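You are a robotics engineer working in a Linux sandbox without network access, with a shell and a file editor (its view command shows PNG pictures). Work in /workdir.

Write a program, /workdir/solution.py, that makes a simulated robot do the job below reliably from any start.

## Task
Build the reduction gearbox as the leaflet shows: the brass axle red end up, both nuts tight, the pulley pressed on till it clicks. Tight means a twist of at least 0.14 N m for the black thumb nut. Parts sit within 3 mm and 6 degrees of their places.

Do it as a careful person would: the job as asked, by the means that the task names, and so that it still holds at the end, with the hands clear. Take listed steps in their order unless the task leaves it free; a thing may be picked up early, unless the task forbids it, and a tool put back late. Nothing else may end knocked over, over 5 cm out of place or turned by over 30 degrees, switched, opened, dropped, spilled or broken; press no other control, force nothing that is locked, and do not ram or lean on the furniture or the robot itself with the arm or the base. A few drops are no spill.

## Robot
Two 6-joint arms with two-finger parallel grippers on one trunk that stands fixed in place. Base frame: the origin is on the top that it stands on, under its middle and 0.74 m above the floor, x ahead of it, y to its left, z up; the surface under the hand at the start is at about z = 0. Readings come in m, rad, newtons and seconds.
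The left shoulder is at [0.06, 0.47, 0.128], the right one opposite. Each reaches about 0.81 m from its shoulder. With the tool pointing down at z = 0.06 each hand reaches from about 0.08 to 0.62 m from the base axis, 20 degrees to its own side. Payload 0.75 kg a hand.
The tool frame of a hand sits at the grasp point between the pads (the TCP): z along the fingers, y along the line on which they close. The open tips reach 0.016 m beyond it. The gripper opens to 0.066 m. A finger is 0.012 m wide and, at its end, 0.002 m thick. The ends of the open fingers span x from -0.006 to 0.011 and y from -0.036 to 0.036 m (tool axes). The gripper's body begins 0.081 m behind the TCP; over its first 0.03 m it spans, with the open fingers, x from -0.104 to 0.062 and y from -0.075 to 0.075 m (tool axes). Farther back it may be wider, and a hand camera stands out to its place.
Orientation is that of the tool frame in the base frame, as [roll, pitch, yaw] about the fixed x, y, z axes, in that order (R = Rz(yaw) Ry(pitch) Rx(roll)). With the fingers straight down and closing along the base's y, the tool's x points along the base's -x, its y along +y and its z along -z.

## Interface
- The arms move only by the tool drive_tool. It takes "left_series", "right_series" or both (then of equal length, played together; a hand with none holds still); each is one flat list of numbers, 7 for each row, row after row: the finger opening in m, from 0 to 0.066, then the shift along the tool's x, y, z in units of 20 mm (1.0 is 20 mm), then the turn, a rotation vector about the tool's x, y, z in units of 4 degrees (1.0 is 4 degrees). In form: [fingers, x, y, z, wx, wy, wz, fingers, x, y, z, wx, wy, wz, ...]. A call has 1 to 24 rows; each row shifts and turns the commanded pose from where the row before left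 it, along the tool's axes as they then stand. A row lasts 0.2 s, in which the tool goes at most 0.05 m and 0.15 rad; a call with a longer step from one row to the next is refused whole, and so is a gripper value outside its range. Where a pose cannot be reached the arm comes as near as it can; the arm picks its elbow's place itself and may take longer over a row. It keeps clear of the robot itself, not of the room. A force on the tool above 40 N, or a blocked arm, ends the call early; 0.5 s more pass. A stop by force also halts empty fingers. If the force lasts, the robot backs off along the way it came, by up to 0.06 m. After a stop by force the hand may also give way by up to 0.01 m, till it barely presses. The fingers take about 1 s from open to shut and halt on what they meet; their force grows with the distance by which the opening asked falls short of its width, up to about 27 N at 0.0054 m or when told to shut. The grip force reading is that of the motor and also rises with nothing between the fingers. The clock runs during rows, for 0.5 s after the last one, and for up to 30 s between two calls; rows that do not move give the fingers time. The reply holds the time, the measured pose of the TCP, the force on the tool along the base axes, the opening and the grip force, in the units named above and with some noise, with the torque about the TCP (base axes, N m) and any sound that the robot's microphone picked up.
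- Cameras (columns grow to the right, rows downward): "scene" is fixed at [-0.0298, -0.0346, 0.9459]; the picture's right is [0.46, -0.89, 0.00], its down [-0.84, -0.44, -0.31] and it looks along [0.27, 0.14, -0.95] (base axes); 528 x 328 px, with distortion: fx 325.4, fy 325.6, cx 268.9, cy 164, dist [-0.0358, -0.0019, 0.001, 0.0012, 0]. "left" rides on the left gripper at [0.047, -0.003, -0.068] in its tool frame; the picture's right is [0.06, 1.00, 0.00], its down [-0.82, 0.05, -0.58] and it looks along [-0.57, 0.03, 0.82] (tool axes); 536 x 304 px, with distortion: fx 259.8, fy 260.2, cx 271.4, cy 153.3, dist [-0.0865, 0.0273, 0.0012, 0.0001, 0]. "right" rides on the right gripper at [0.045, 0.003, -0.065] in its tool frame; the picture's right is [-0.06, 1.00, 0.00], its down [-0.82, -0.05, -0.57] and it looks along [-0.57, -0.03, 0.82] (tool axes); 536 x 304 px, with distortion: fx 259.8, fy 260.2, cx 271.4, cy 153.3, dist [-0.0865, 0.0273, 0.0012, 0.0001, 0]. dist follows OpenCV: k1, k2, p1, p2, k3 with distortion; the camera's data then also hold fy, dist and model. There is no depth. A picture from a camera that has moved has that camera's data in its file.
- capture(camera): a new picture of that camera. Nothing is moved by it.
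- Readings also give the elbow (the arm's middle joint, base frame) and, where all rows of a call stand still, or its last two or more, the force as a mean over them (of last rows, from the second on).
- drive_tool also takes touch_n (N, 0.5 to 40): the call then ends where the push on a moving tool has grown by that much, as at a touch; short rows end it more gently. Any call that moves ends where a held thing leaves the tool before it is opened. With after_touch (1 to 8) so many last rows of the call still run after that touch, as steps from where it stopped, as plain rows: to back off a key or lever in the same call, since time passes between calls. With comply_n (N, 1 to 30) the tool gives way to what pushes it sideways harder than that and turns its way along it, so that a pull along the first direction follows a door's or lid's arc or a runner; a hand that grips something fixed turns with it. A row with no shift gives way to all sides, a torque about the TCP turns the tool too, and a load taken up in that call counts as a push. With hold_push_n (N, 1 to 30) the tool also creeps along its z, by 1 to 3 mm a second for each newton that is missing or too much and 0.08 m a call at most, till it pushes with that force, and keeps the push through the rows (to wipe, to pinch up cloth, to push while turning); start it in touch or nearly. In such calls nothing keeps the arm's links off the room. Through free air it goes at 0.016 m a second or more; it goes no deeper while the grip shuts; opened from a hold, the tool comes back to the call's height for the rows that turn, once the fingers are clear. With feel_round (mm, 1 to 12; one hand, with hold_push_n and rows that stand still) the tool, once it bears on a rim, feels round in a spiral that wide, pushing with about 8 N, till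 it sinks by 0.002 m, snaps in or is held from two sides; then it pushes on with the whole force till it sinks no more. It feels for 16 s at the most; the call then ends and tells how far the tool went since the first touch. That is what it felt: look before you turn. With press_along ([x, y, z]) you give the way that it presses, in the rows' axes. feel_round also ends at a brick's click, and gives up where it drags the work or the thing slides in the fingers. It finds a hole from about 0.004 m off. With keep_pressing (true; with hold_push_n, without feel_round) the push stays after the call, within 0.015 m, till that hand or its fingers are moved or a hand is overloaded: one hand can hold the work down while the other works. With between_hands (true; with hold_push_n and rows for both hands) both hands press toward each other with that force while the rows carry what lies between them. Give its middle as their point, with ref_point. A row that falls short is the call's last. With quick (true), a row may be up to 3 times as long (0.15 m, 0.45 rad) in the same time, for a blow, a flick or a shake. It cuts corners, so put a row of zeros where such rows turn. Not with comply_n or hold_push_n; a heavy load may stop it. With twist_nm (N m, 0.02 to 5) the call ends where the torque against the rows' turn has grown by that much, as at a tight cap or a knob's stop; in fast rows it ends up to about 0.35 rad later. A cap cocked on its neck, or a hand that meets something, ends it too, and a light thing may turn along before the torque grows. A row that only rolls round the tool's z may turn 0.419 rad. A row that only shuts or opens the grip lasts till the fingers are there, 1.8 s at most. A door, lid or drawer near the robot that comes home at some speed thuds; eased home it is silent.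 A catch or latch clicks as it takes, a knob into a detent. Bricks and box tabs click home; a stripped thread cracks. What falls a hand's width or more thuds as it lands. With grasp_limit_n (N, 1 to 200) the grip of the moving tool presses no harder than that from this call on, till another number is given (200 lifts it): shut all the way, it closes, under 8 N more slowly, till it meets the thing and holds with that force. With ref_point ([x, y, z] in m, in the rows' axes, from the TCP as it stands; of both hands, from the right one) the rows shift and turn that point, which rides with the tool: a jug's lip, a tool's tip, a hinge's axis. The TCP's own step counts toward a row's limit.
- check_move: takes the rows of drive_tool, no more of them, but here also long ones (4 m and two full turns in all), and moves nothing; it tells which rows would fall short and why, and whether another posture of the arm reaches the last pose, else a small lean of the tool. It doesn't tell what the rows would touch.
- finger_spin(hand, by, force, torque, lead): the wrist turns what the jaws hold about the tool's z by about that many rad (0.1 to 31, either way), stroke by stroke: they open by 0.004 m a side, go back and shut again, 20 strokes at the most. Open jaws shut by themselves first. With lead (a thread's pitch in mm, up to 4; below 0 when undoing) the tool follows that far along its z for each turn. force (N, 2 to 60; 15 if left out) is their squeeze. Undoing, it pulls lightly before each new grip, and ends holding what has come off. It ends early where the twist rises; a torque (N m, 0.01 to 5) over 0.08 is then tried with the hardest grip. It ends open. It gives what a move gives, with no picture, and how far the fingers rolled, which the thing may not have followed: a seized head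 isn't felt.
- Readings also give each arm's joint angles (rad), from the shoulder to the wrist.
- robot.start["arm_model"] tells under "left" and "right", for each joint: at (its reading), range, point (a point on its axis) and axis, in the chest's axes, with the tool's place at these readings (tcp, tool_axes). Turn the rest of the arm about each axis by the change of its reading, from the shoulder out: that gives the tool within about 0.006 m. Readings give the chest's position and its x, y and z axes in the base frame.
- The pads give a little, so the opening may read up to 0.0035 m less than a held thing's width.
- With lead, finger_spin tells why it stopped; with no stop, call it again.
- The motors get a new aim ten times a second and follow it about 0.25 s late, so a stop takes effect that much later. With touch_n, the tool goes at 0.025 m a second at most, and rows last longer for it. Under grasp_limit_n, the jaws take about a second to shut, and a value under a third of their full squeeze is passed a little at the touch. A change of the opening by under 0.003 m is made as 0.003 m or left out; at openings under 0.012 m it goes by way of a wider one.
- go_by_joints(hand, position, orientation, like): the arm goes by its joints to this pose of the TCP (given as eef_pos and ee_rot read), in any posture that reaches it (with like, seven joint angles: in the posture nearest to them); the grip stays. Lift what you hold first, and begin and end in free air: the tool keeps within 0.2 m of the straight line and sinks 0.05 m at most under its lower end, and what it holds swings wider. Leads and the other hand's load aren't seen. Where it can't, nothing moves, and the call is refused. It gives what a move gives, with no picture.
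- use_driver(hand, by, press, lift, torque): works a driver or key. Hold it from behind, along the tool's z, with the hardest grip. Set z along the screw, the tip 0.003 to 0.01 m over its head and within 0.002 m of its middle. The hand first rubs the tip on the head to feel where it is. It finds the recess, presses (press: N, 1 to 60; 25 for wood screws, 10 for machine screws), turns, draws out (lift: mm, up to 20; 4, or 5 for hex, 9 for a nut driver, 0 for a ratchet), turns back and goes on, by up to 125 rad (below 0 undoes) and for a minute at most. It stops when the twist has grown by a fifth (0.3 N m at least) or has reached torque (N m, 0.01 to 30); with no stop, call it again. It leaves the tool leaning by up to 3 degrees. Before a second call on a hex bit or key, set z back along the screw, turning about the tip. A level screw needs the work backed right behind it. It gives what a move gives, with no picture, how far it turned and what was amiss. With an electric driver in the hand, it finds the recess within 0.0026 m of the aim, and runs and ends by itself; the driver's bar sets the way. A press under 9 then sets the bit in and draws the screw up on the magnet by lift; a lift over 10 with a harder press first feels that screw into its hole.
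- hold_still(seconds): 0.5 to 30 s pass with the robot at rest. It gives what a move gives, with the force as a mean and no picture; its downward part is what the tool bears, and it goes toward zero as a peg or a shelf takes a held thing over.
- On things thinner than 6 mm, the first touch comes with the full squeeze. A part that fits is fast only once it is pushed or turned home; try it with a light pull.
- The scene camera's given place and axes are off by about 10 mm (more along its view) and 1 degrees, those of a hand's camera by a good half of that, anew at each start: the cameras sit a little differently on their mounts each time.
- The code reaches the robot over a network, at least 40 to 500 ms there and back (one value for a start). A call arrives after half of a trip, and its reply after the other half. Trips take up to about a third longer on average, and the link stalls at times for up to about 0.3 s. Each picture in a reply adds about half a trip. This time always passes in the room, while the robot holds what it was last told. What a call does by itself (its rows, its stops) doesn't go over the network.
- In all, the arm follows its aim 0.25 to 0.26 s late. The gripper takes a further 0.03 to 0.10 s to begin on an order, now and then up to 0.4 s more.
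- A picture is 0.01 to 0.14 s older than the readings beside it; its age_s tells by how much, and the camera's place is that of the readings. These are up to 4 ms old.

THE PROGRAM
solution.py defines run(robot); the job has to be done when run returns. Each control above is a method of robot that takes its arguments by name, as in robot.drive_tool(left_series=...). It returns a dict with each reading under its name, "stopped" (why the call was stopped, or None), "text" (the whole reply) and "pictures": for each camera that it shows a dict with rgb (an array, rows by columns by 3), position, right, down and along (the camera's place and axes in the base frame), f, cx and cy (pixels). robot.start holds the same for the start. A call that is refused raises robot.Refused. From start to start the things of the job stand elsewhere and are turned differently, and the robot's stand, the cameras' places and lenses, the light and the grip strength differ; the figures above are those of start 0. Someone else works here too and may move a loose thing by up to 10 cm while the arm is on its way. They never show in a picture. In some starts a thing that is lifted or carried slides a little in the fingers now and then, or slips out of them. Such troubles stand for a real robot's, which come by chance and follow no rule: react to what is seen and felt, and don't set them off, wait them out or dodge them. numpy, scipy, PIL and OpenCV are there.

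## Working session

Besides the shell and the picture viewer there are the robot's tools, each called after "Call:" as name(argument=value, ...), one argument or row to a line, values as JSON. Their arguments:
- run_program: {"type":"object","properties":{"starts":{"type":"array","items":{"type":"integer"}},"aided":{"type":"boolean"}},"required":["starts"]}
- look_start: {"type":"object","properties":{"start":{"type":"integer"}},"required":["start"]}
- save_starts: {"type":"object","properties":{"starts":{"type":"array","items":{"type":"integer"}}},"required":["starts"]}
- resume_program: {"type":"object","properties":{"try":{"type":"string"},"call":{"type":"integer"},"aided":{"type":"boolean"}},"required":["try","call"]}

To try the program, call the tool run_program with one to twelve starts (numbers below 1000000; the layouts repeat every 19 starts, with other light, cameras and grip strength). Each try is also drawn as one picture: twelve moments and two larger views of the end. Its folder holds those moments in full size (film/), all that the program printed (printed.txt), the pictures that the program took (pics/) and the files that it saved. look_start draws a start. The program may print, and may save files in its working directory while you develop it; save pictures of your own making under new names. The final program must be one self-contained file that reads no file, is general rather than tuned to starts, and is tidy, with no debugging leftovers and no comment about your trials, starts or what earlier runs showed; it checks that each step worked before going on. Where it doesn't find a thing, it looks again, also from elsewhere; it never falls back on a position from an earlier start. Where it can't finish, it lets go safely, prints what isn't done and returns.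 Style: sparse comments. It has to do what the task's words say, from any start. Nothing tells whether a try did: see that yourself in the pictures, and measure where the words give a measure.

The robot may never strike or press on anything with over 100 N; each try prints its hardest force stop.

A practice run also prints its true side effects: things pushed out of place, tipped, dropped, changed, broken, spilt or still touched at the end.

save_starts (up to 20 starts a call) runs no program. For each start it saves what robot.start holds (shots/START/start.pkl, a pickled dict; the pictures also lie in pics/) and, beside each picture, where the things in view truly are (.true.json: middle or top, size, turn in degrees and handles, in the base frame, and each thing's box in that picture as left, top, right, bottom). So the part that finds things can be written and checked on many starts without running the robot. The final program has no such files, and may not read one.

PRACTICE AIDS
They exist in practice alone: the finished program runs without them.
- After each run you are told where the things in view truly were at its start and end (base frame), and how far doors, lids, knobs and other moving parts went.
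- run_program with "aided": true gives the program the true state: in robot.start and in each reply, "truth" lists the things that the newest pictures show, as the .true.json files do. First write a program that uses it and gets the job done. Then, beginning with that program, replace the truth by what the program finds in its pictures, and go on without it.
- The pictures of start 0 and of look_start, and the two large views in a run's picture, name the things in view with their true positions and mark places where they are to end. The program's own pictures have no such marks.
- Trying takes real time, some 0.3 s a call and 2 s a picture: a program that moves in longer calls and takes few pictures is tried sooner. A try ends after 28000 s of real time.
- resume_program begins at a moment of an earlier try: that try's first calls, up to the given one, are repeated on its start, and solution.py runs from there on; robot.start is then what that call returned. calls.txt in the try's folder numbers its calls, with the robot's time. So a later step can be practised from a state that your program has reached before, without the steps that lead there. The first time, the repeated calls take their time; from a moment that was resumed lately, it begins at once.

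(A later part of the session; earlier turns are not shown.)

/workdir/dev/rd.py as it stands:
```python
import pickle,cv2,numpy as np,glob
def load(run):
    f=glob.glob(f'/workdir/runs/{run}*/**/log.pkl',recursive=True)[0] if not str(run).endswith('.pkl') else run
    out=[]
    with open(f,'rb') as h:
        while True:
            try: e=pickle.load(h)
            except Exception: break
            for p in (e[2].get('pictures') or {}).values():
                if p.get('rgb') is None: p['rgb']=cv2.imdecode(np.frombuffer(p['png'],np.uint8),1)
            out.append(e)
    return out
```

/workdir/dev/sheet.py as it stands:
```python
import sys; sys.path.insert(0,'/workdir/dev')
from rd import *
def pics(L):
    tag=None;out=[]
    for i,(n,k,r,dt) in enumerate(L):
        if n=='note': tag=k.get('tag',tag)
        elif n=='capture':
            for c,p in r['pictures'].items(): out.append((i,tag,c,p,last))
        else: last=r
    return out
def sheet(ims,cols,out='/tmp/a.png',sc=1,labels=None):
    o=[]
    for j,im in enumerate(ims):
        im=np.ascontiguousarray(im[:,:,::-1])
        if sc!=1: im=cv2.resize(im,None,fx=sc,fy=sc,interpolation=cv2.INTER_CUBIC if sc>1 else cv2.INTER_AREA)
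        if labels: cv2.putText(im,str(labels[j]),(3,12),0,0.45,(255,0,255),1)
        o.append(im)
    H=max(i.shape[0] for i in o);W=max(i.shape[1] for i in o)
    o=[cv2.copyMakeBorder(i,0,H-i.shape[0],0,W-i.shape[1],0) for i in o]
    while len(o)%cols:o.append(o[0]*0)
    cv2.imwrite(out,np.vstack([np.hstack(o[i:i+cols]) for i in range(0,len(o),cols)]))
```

View /tmp/a.png

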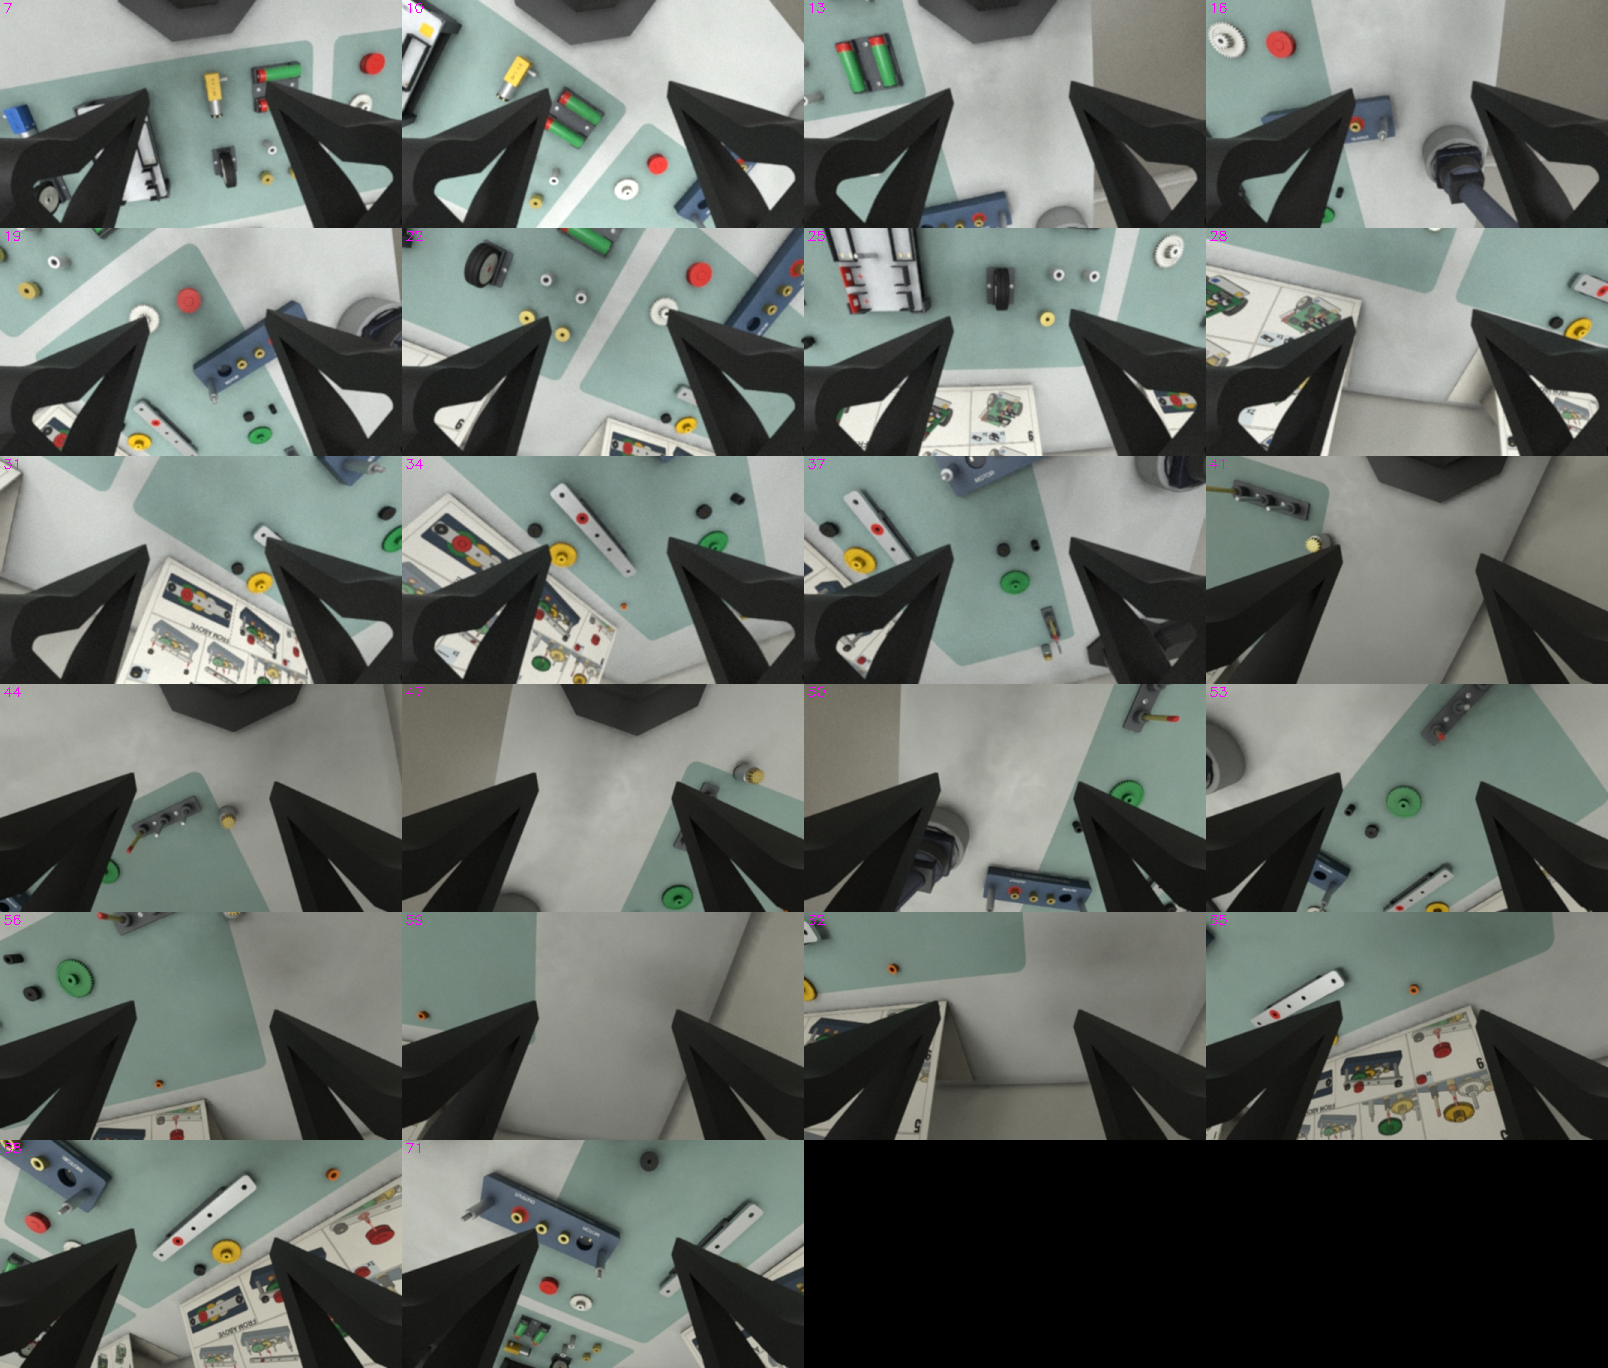

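Call:
run_program(
  starts=[1,4,6,8,12,17],
  aided=true,
)

```text
start 1: the program ran to its end; ended at 66 s after 50 calls; force stops 0; side effects: none; picture: runs/009_start1/film.png
truly, at the start (base frame, m): gearbox bed middle [0.311, -0.011, 0.041], turned -91.0 degrees; pinion motor middle [0.131, 0.037, 0.018], turned 87.0 degrees; short steel axle middle [0.23, 0.373, 0.031], turned -90.0 degrees; long output axle middle [0.23, 0.297, 0.037], turned -90.0 degrees; short collar middle [0.417, 0.178, 0.005], turned 9.0 degrees; long collar middle [0.224, 0.004, 0.009], turned 37.0 degrees; white nylon gear middle [0.189, 0.097, 0.008], turned 74.0 degrees; yellow nylon gear middle [0.389, 0.237, 0.008], turned 102.0 degrees; green nylon gear middle [0.14, 0.285, 0.007], turned 29.0 degrees; bridge plate middle [0.415, 0.05, 0.015], turned -90.0 degrees; black thumb nut middle [0.323, 0.2, 0.006], turned 33.0 degrees; black thumb nut middle [0.246, -0.047, 0.006], turned 142.0 degrees; output pulley middle [0.247, 0.21, 0.007], turned -18.0 degrees; tall spacer middle [0.345, -0.285, 0.014], turned -90.0 degrees; leaflet middle [0.61, 0.07, 0.133], turned -92.0 degrees; long battery cell middle [0.273, -0.315, 0.012], turned -90.0 degrees
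truly, at the end (base frame, m): gearbox bed middle [0.311, -0.011, 0.041], turned -91.0 degrees; pinion motor middle [0.131, 0.037, 0.018], turned 87.0 degrees; short steel axle middle [0.23, 0.373, 0.031], turned -90.0 degrees; long output axle middle [0.23, 0.297, 0.037], turned -90.0 degrees; short collar middle [0.417, 0.178, 0.005], turned 9.0 degrees; long collar middle [0.224, 0.004, 0.009], turned 37.0 degrees; white nylon gear middle [0.189, 0.097, 0.008], turned 74.0 degrees; yellow nylon gear middle [0.389, 0.237, 0.008], turned 102.0 degrees; green nylon gear middle [0.14, 0.285, 0.007], turned 29.0 degrees; bridge plate middle [0.415, 0.05, 0.015], turned -90.0 degrees; black thumb nut middle [0.323, 0.2, 0.006], turned 33.0 degrees; black thumb nut middle [0.246, -0.047, 0.006], turned 142.0 degrees; output pulley middle [0.247, 0.21, 0.007], turned -18.0 degrees; robot chassis middle [0.31, -0.56, 0.042], turned -90.0 degrees; yellow drive motor middle [0.245, -0.415, 0.011], turned -90.0 degrees; drive wheel middle [0.365, -0.41, 0.03], turned 90.0 degrees

start 4: the program ran to its end; ended at 60 s after 50 calls; force stops 0; side effects: none; picture: runs/009_start4/film.png
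truly, at the start (base frame, m): gearbox bed middle [0.275, -0.046, 0.041], turned -96.0 degrees; pinion motor middle [0.101, 0.159, 0.018], turned 140.0 degrees; white nylon gear middle [0.138, 0.053, 0.008], turned 68.0 degrees; yellow nylon gear middle [0.292, 0.112, 0.008], turned 75.0 degrees; green nylon gear middle [0.407, 0.093, 0.007], turned -84.0 degrees; bridge plate middle [0.365, -0.05, 0.015], turned -90.0 degrees; black thumb nut middle [0.232, -0.34, 0.006], turned 106.0 degrees; black thumb nut middle [0.084, -0.279, 0.006], turned 177.0 degrees; output pulley middle [0.335, -0.193, 0.007], turned 59.0 degrees; leaflet middle [0.584, -0.02, 0.133], turned -90.0 degrees; tall spacer middle [0.295, -0.385, 0.014], turned -90.0 degrees; brass thumb nut middle [0.36, -0.384, 0.008], turned -90.0 degrees; long battery cell middle [0.223, -0.415, 0.012], turned -90.0 degrees; long battery cell middle [0.177, -0.415, 0.012], turned -90.0 degrees; drive wheel middle [0.315, -0.51, 0.03], turned 90.0 degrees
truly, at the end (base frame, m): gearbox bed middle [0.275, -0.046, 0.041], turned -96.0 degrees; pinion motor middle [0.101, 0.159, 0.018], turned 140.0 degrees; short collar middle [0.155, -0.044, 0.005], turned 178.0 degrees; white nylon gear middle [0.138, 0.053, 0.008], turned 68.0 degrees; yellow nylon gear middle [0.292, 0.112, 0.008], turned 75.0 degrees; green nylon gear middle [0.407, 0.093, 0.007], turned -84.0 degrees; bridge plate middle [0.365, -0.05, 0.015], turned -90.0 degrees; black thumb nut middle [0.232, -0.34, 0.006], turned 106.0 degrees; black thumb nut middle [0.084, -0.279, 0.006], turned 177.0 degrees; output pulley middle [0.335, -0.193, 0.007], turned 59.0 degrees; drive wheel middle [0.315, -0.51, 0.03], turned 90.0 degrees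; tall spacer middle [0.295, -0.435, 0.014], turned -90.0 degrees; long battery cell middle [0.223, -0.415, 0.012], turned -90.0 degrees; tall spacer middle [0.295, -0.385, 0.014], turned -90.0 degrees; yellow drive motor middle [0.195, -0.515, 0.011], turned -90.0 degrees; brass thumb nut middle [0.36, -0.44, 0.008], turned -90.0 degrees

start 6: the program ran to its end; ended at 66 s after 50 calls; force stops 0; side effects: none; picture: runs/009_start6/film.png
truly, at the start (base frame, m): gearbox bed middle [0.16, 0.133, 0.041], turned 117.0 degrees; pinion motor middle [0.283, -0.013, 0.018], turned -123.0 degrees; long collar middle [0.305, 0.04, 0.009], turned -62.0 degrees; white nylon gear middle [0.331, 0.097, 0.008], turned 73.0 degrees; yellow nylon gear middle [0.401, 0.218, 0.008], turned 174.0 degrees; green nylon gear middle [0.444, 0.393, 0.007], turned -30.0 degrees; bridge plate middle [0.415, 0.05, 0.015], turned -90.0 degrees; black thumb nut middle [0.27, 0.097, 0.006], turned 92.0 degrees; black thumb nut middle [0.23, -0.023, 0.006], turned 108.0 degrees; output pulley middle [0.47, 0.101, 0.007], turned 11.0 degrees; drive wheel middle [0.365, -0.41, 0.03], turned 90.0 degrees; robot chassis middle [0.31, -0.56, 0.042], turned -90.0 degrees; brass thumb nut middle [0.41, -0.34, 0.008], turned -90.0 degrees; tall spacer middle [0.345, -0.335, 0.014], turned -90.0 degrees; yellow drive motor middle [0.245, -0.415, 0.011], turned -90.0 degrees; brass thumb nut middle [0.41, -0.284, 0.008], turned -90.0 degrees
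truly, at the end (base frame, m): gearbox bed middle [0.16, 0.133, 0.041], turned 117.0 degrees; pinion motor middle [0.283, -0.013, 0.018], turned -123.0 degrees; long collar middle [0.305, 0.04, 0.009], turned -62.0 degrees; white nylon gear middle [0.331, 0.097, 0.008], turned 73.0 degrees; yellow nylon gear middle [0.401, 0.218, 0.008], turned 174.0 degrees; green nylon gear middle [0.444, 0.393, 0.007], turned -30.0 degrees; bridge plate middle [0.415, 0.05, 0.015], turned -90.0 degrees; black thumb nut middle [0.27, 0.097, 0.006], turned 92.0 degrees; black thumb nut middle [0.23, -0.023, 0.006], turned 108.0 degrees; output pulley middle [0.47, 0.101, 0.007], turned 11.0 degrees; robot chassis middle [0.31, -0.56, 0.042], turned -90.0 degrees; yellow drive motor middle [0.245, -0.415, 0.011], turned -90.0 degrees; drive wheel middle [0.365, -0.41, 0.03], turned 90.0 degrees; tall spacer middle [0.345, -0.335, 0.014], turned -90.0 degrees; long battery cell middle [0.273, -0.315, 0.012], turned -90.0 degrees; long battery cell middle [0.227, -0.315, 0.012], turned -90.0 degrees

start 8: the program ran to its end; ended at 70 s after 50 calls; force stops 0; side effects: none; picture: runs/009_start8/film.png
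truly, at the start (base frame, m): gearbox bed middle [0.417, 0.343, 0.041], turned -120.0 degrees; pinion motor middle [0.245, 0.03, 0.018], turned -171.0 degrees; short steel axle middle [0.23, 0.285, 0.031], turned -90.0 degrees; long output axle middle [0.23, 0.247, 0.037], turned -90.0 degrees; short collar middle [0.355, 0.01, 0.005], turned -60.0 degrees; long collar middle [0.302, 0.324, 0.009], turned 174.0 degrees; white nylon gear middle [0.177, -0.211, 0.008], turned -10.0 degrees; yellow nylon gear middle [0.287, 0.159, 0.008], turned -160.0 degrees; green nylon gear middle [0.201, 0.17, 0.007], turned -26.0 degrees; bridge plate middle [0.415, 0.0, 0.015], turned -90.0 degrees; black thumb nut middle [0.198, 0.048, 0.006], turned 123.0 degrees; black thumb nut middle [0.289, 0.07, 0.006], turned -79.0 degrees; output pulley middle [0.237, -0.135, 0.007], turned 84.0 degrees; leaflet middle [0.585, -0.058, 0.133], turned -84.0 degrees; tall spacer middle [0.345, -0.335, 0.014], turned -90.0 degrees; brass thumb nut middle [0.41, -0.334, 0.008], turned -90.0 degrees
truly, at the end (base frame, m): gearbox bed middle [0.417, 0.343, 0.041], turned -120.0 degrees; pinion motor middle [0.245, 0.03, 0.018], turned -171.0 degrees; short steel axle middle [0.23, 0.285, 0.031], turned -90.0 degrees; long output axle middle [0.23, 0.247, 0.037], turned -90.0 degrees; short collar middle [0.355, 0.01, 0.005], turned -60.0 degrees; long collar middle [0.302, 0.324, 0.009], turned 174.0 degrees; white nylon gear middle [0.177, -0.211, 0.008], turned -10.0 degrees; yellow nylon gear middle [0.287, 0.159, 0.008], turned -160.0 degrees; green nylon gear middle [0.201, 0.17, 0.007], turned -26.0 degrees; bridge plate middle [0.415, 0.0, 0.015], turned -90.0 degrees; black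 thumb nut middle [0.198, 0.048, 0.006], turned 123.0 degrees; black thumb nut middle [0.289, 0.07, 0.006], turned -79.0 degrees; output pulley middle [0.237, -0.135, 0.007], turned 84.0 degrees; yellow drive motor middle [0.245, -0.465, 0.011], turned -90.0 degrees; drive wheel middle [0.365, -0.46, 0.03], turned 90.0 degrees; long battery cell middle [0.273, -0.365, 0.012], turned -90.0 degrees

start 12: the program ran to its end; ended at 63 s after 50 calls; force stops 0; side effects: none; picture: runs/009_start12/film.png
truly, at the start (base frame, m): gearbox bed middle [0.125, -0.025, 0.041], turned 69.0 degrees; pinion motor middle [0.058, 0.112, 0.018], turned -112.0 degrees; short collar middle [0.133, 0.339, 0.005], turned 144.0 degrees; long collar middle [0.343, 0.316, 0.009], turned 27.0 degrees; white nylon gear middle [0.315, -0.109, 0.008], turned 86.0 degrees; yellow nylon gear middle [0.249, 0.224, 0.008], turned 112.0 degrees; green nylon gear middle [0.134, 0.232, 0.007], turned -149.0 degrees; bridge plate middle [0.415, 0.1, 0.015], turned -90.0 degrees; black thumb nut middle [0.218, 0.122, 0.006], turned -27.0 degrees; black thumb nut middle [0.338, 0.008, 0.006], turned -80.0 degrees; output pulley middle [0.206, -0.181, 0.007], turned 74.0 degrees; tall spacer middle [0.345, -0.235, 0.014], turned -90.0 degrees; long battery cell middle [0.273, -0.265, 0.012], turned -90.0 degrees; long battery cell middle [0.227, -0.265, 0.012], turned -90.0 degrees; tall spacer middle [0.345, -0.285, 0.014], turned -90.0 degrees; leaflet middle [0.581, 0.241, 0.133], turned -98.0 degrees
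truly, at the end (base frame, m): gearbox bed middle [0.125, -0.025, 0.041], turned 69.0 degrees; pinion motor middle [0.058, 0.112, 0.018], turned -112.0 degrees; short collar middle [0.133, 0.339, 0.005], turned 144.0 degrees; long collar middle [0.343, 0.316, 0.009], turned 27.0 degrees; white nylon gear middle [0.315, -0.109, 0.008], turned 86.0 degrees; yellow nylon gear middle [0.249, 0.224, 0.008], turned 112.0 degrees; green nylon gear middle [0.134, 0.232, 0.007], turned -149.0 degrees; bridge plate middle [0.415, 0.1, 0.015], turned -90.0 degrees; black thumb nut middle [0.218, 0.122, 0.006], turned -27.0 degrees; black thumb nut middle [0.338, 0.008, 0.006], turned -80.0 degrees; output pulley middle [0.206, -0.181, 0.007], turned 74.0 degrees; robot chassis middle [0.31, -0.51, 0.042], turned -90.0 degrees; yellow drive motor middle [0.245, -0.365, 0.011], turned -90.0 degrees; drive wheel middle [0.365, -0.36, 0.03], turned 90.0 degrees; tall spacer middle [0.345, -0.285, 0.014], turned -90.0 degrees; long battery cell middle [0.273, -0.265, 0.012], turned -90.0 degrees

start 17: the program ran to its end; ended at 60 s after 50 calls; force stops 0; side effects: none; picture: runs/009_start17/film.png
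truly, at the start (base frame, m): gearbox bed middle [0.216, 0.038, 0.041], turned 167.0 degrees; pinion motor middle [0.274, 0.166, 0.018], turned -23.0 degrees; short steel axle middle [0.23, 0.323, 0.031], turned -90.0 degrees; short steel axle middle [0.23, 0.285, 0.031], turned -90.0 degrees; long output axle middle [0.23, 0.247, 0.037], turned -90.0 degrees; short collar middle [0.461, 0.009, 0.005], turned 17.0 degrees; long collar middle [0.477, -0.047, 0.009], turned -75.0 degrees; white nylon gear middle [0.349, -0.066, 0.008], turned -117.0 degrees; yellow nylon gear middle [0.436, 0.23, 0.008], turned -95.0 degrees; green nylon gear middle [0.321, 0.256, 0.007], turned -170.0 degrees; bridge plate middle [0.415, 0.0, 0.015], turned -90.0 degrees; black thumb nut middle [0.469, -0.187, 0.006], turned 148.0 degrees; black thumb nut middle [0.337, -0.286, 0.006], turned -67.0 degrees; output pulley middle [0.232, -0.141, 0.007], turned -108.0 degrees; leaflet middle [0.621, 0.014, 0.133], turned -91.0 degrees; tall spacer middle [0.345, -0.335, 0.014], turned -90.0 degrees
truly, at the end (base frame, m): gearbox bed middle [0.216, 0.038, 0.041], turned 167.0 degrees; pinion motor middle [0.274, 0.166, 0.018], turned -23.0 degrees; short steel axle middle [0.23, 0.323, 0.031], turned -90.0 degrees; short steel axle middle [0.23, 0.285, 0.031], turned -90.0 degrees; long output axle middle [0.23, 0.247, 0.037], turned -90.0 degrees; short collar middle [0.461, 0.009, 0.005], turned 17.0 degrees; long collar middle [0.477, -0.047, 0.009], turned -75.0 degrees; white nylon gear middle [0.349, -0.066, 0.008], turned -117.0 degrees; yellow nylon gear middle [0.436, 0.23, 0.008], turned -95.0 degrees; green nylon gear middle [0.321, 0.256, 0.007], turned -170.0 degrees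; bridge plate middle [0.415, 0.0, 0.015], turned -90.0 degrees; black thumb nut middle [0.469, -0.187, 0.006], turned 148.0 degrees; black thumb nut middle [0.337, -0.286, 0.006], turned -67.0 degrees; output pulley middle [0.232, -0.141, 0.007], turned -108.0 degrees; yellow drive motor middle [0.245, -0.465, 0.011], turned -90.0 degrees; drive wheel middle [0.365, -0.46, 0.03], turned 90.0 degrees
```

```bash
cd /workdir; cd dev; python -c "
from sheet import *
L=load('005'); P={p[0]:p for p in pics(L)}
print([ (i,p[1]) for i,p in P.items() if p[1] not in('bed','fing')])
c=lambda i,u,v,w=75:P[i][3]['rgb'][max(v-w,0):v+w,u-w:u+w]
sheet([c(76,280,80),c(86,280,80),c(96,280,80),c(106,280,80),c(116,280,80),c(126,280,80),c(136,280,80),c(253,280,80)],4,'/tmp/a.png',2.6)
sheet([P[i][3]['rgb'] for i in (142,148,151,157)],2,'/tmp/b.png',1.4)
"
```

```text
[(73, 'SC'), (76, 'SC'), (79, 'SC'), (83, 'Y'), (86, 'Y'), (89, 'Y'), (93, 'nut'), (96, 'nut'), (99, 'nut'), (103, 'P'), (106, 'P'), (109, 'P'), (113, 'W'), (116, 'W'), (119, 'W'), (123, 'M'), (126, 'M'), (129, 'M'), (133, 'G'), (136, 'G'), (139, 'G'), (142, 'rack'), (145, 'rack'), (148, 'rack'), (151, 'bridge'), (154, 'bridge'), (157, 'bridge'), (250, 'LC'), (253, 'LC'), (278, 'leaf'), (281, 'leaf')]
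```

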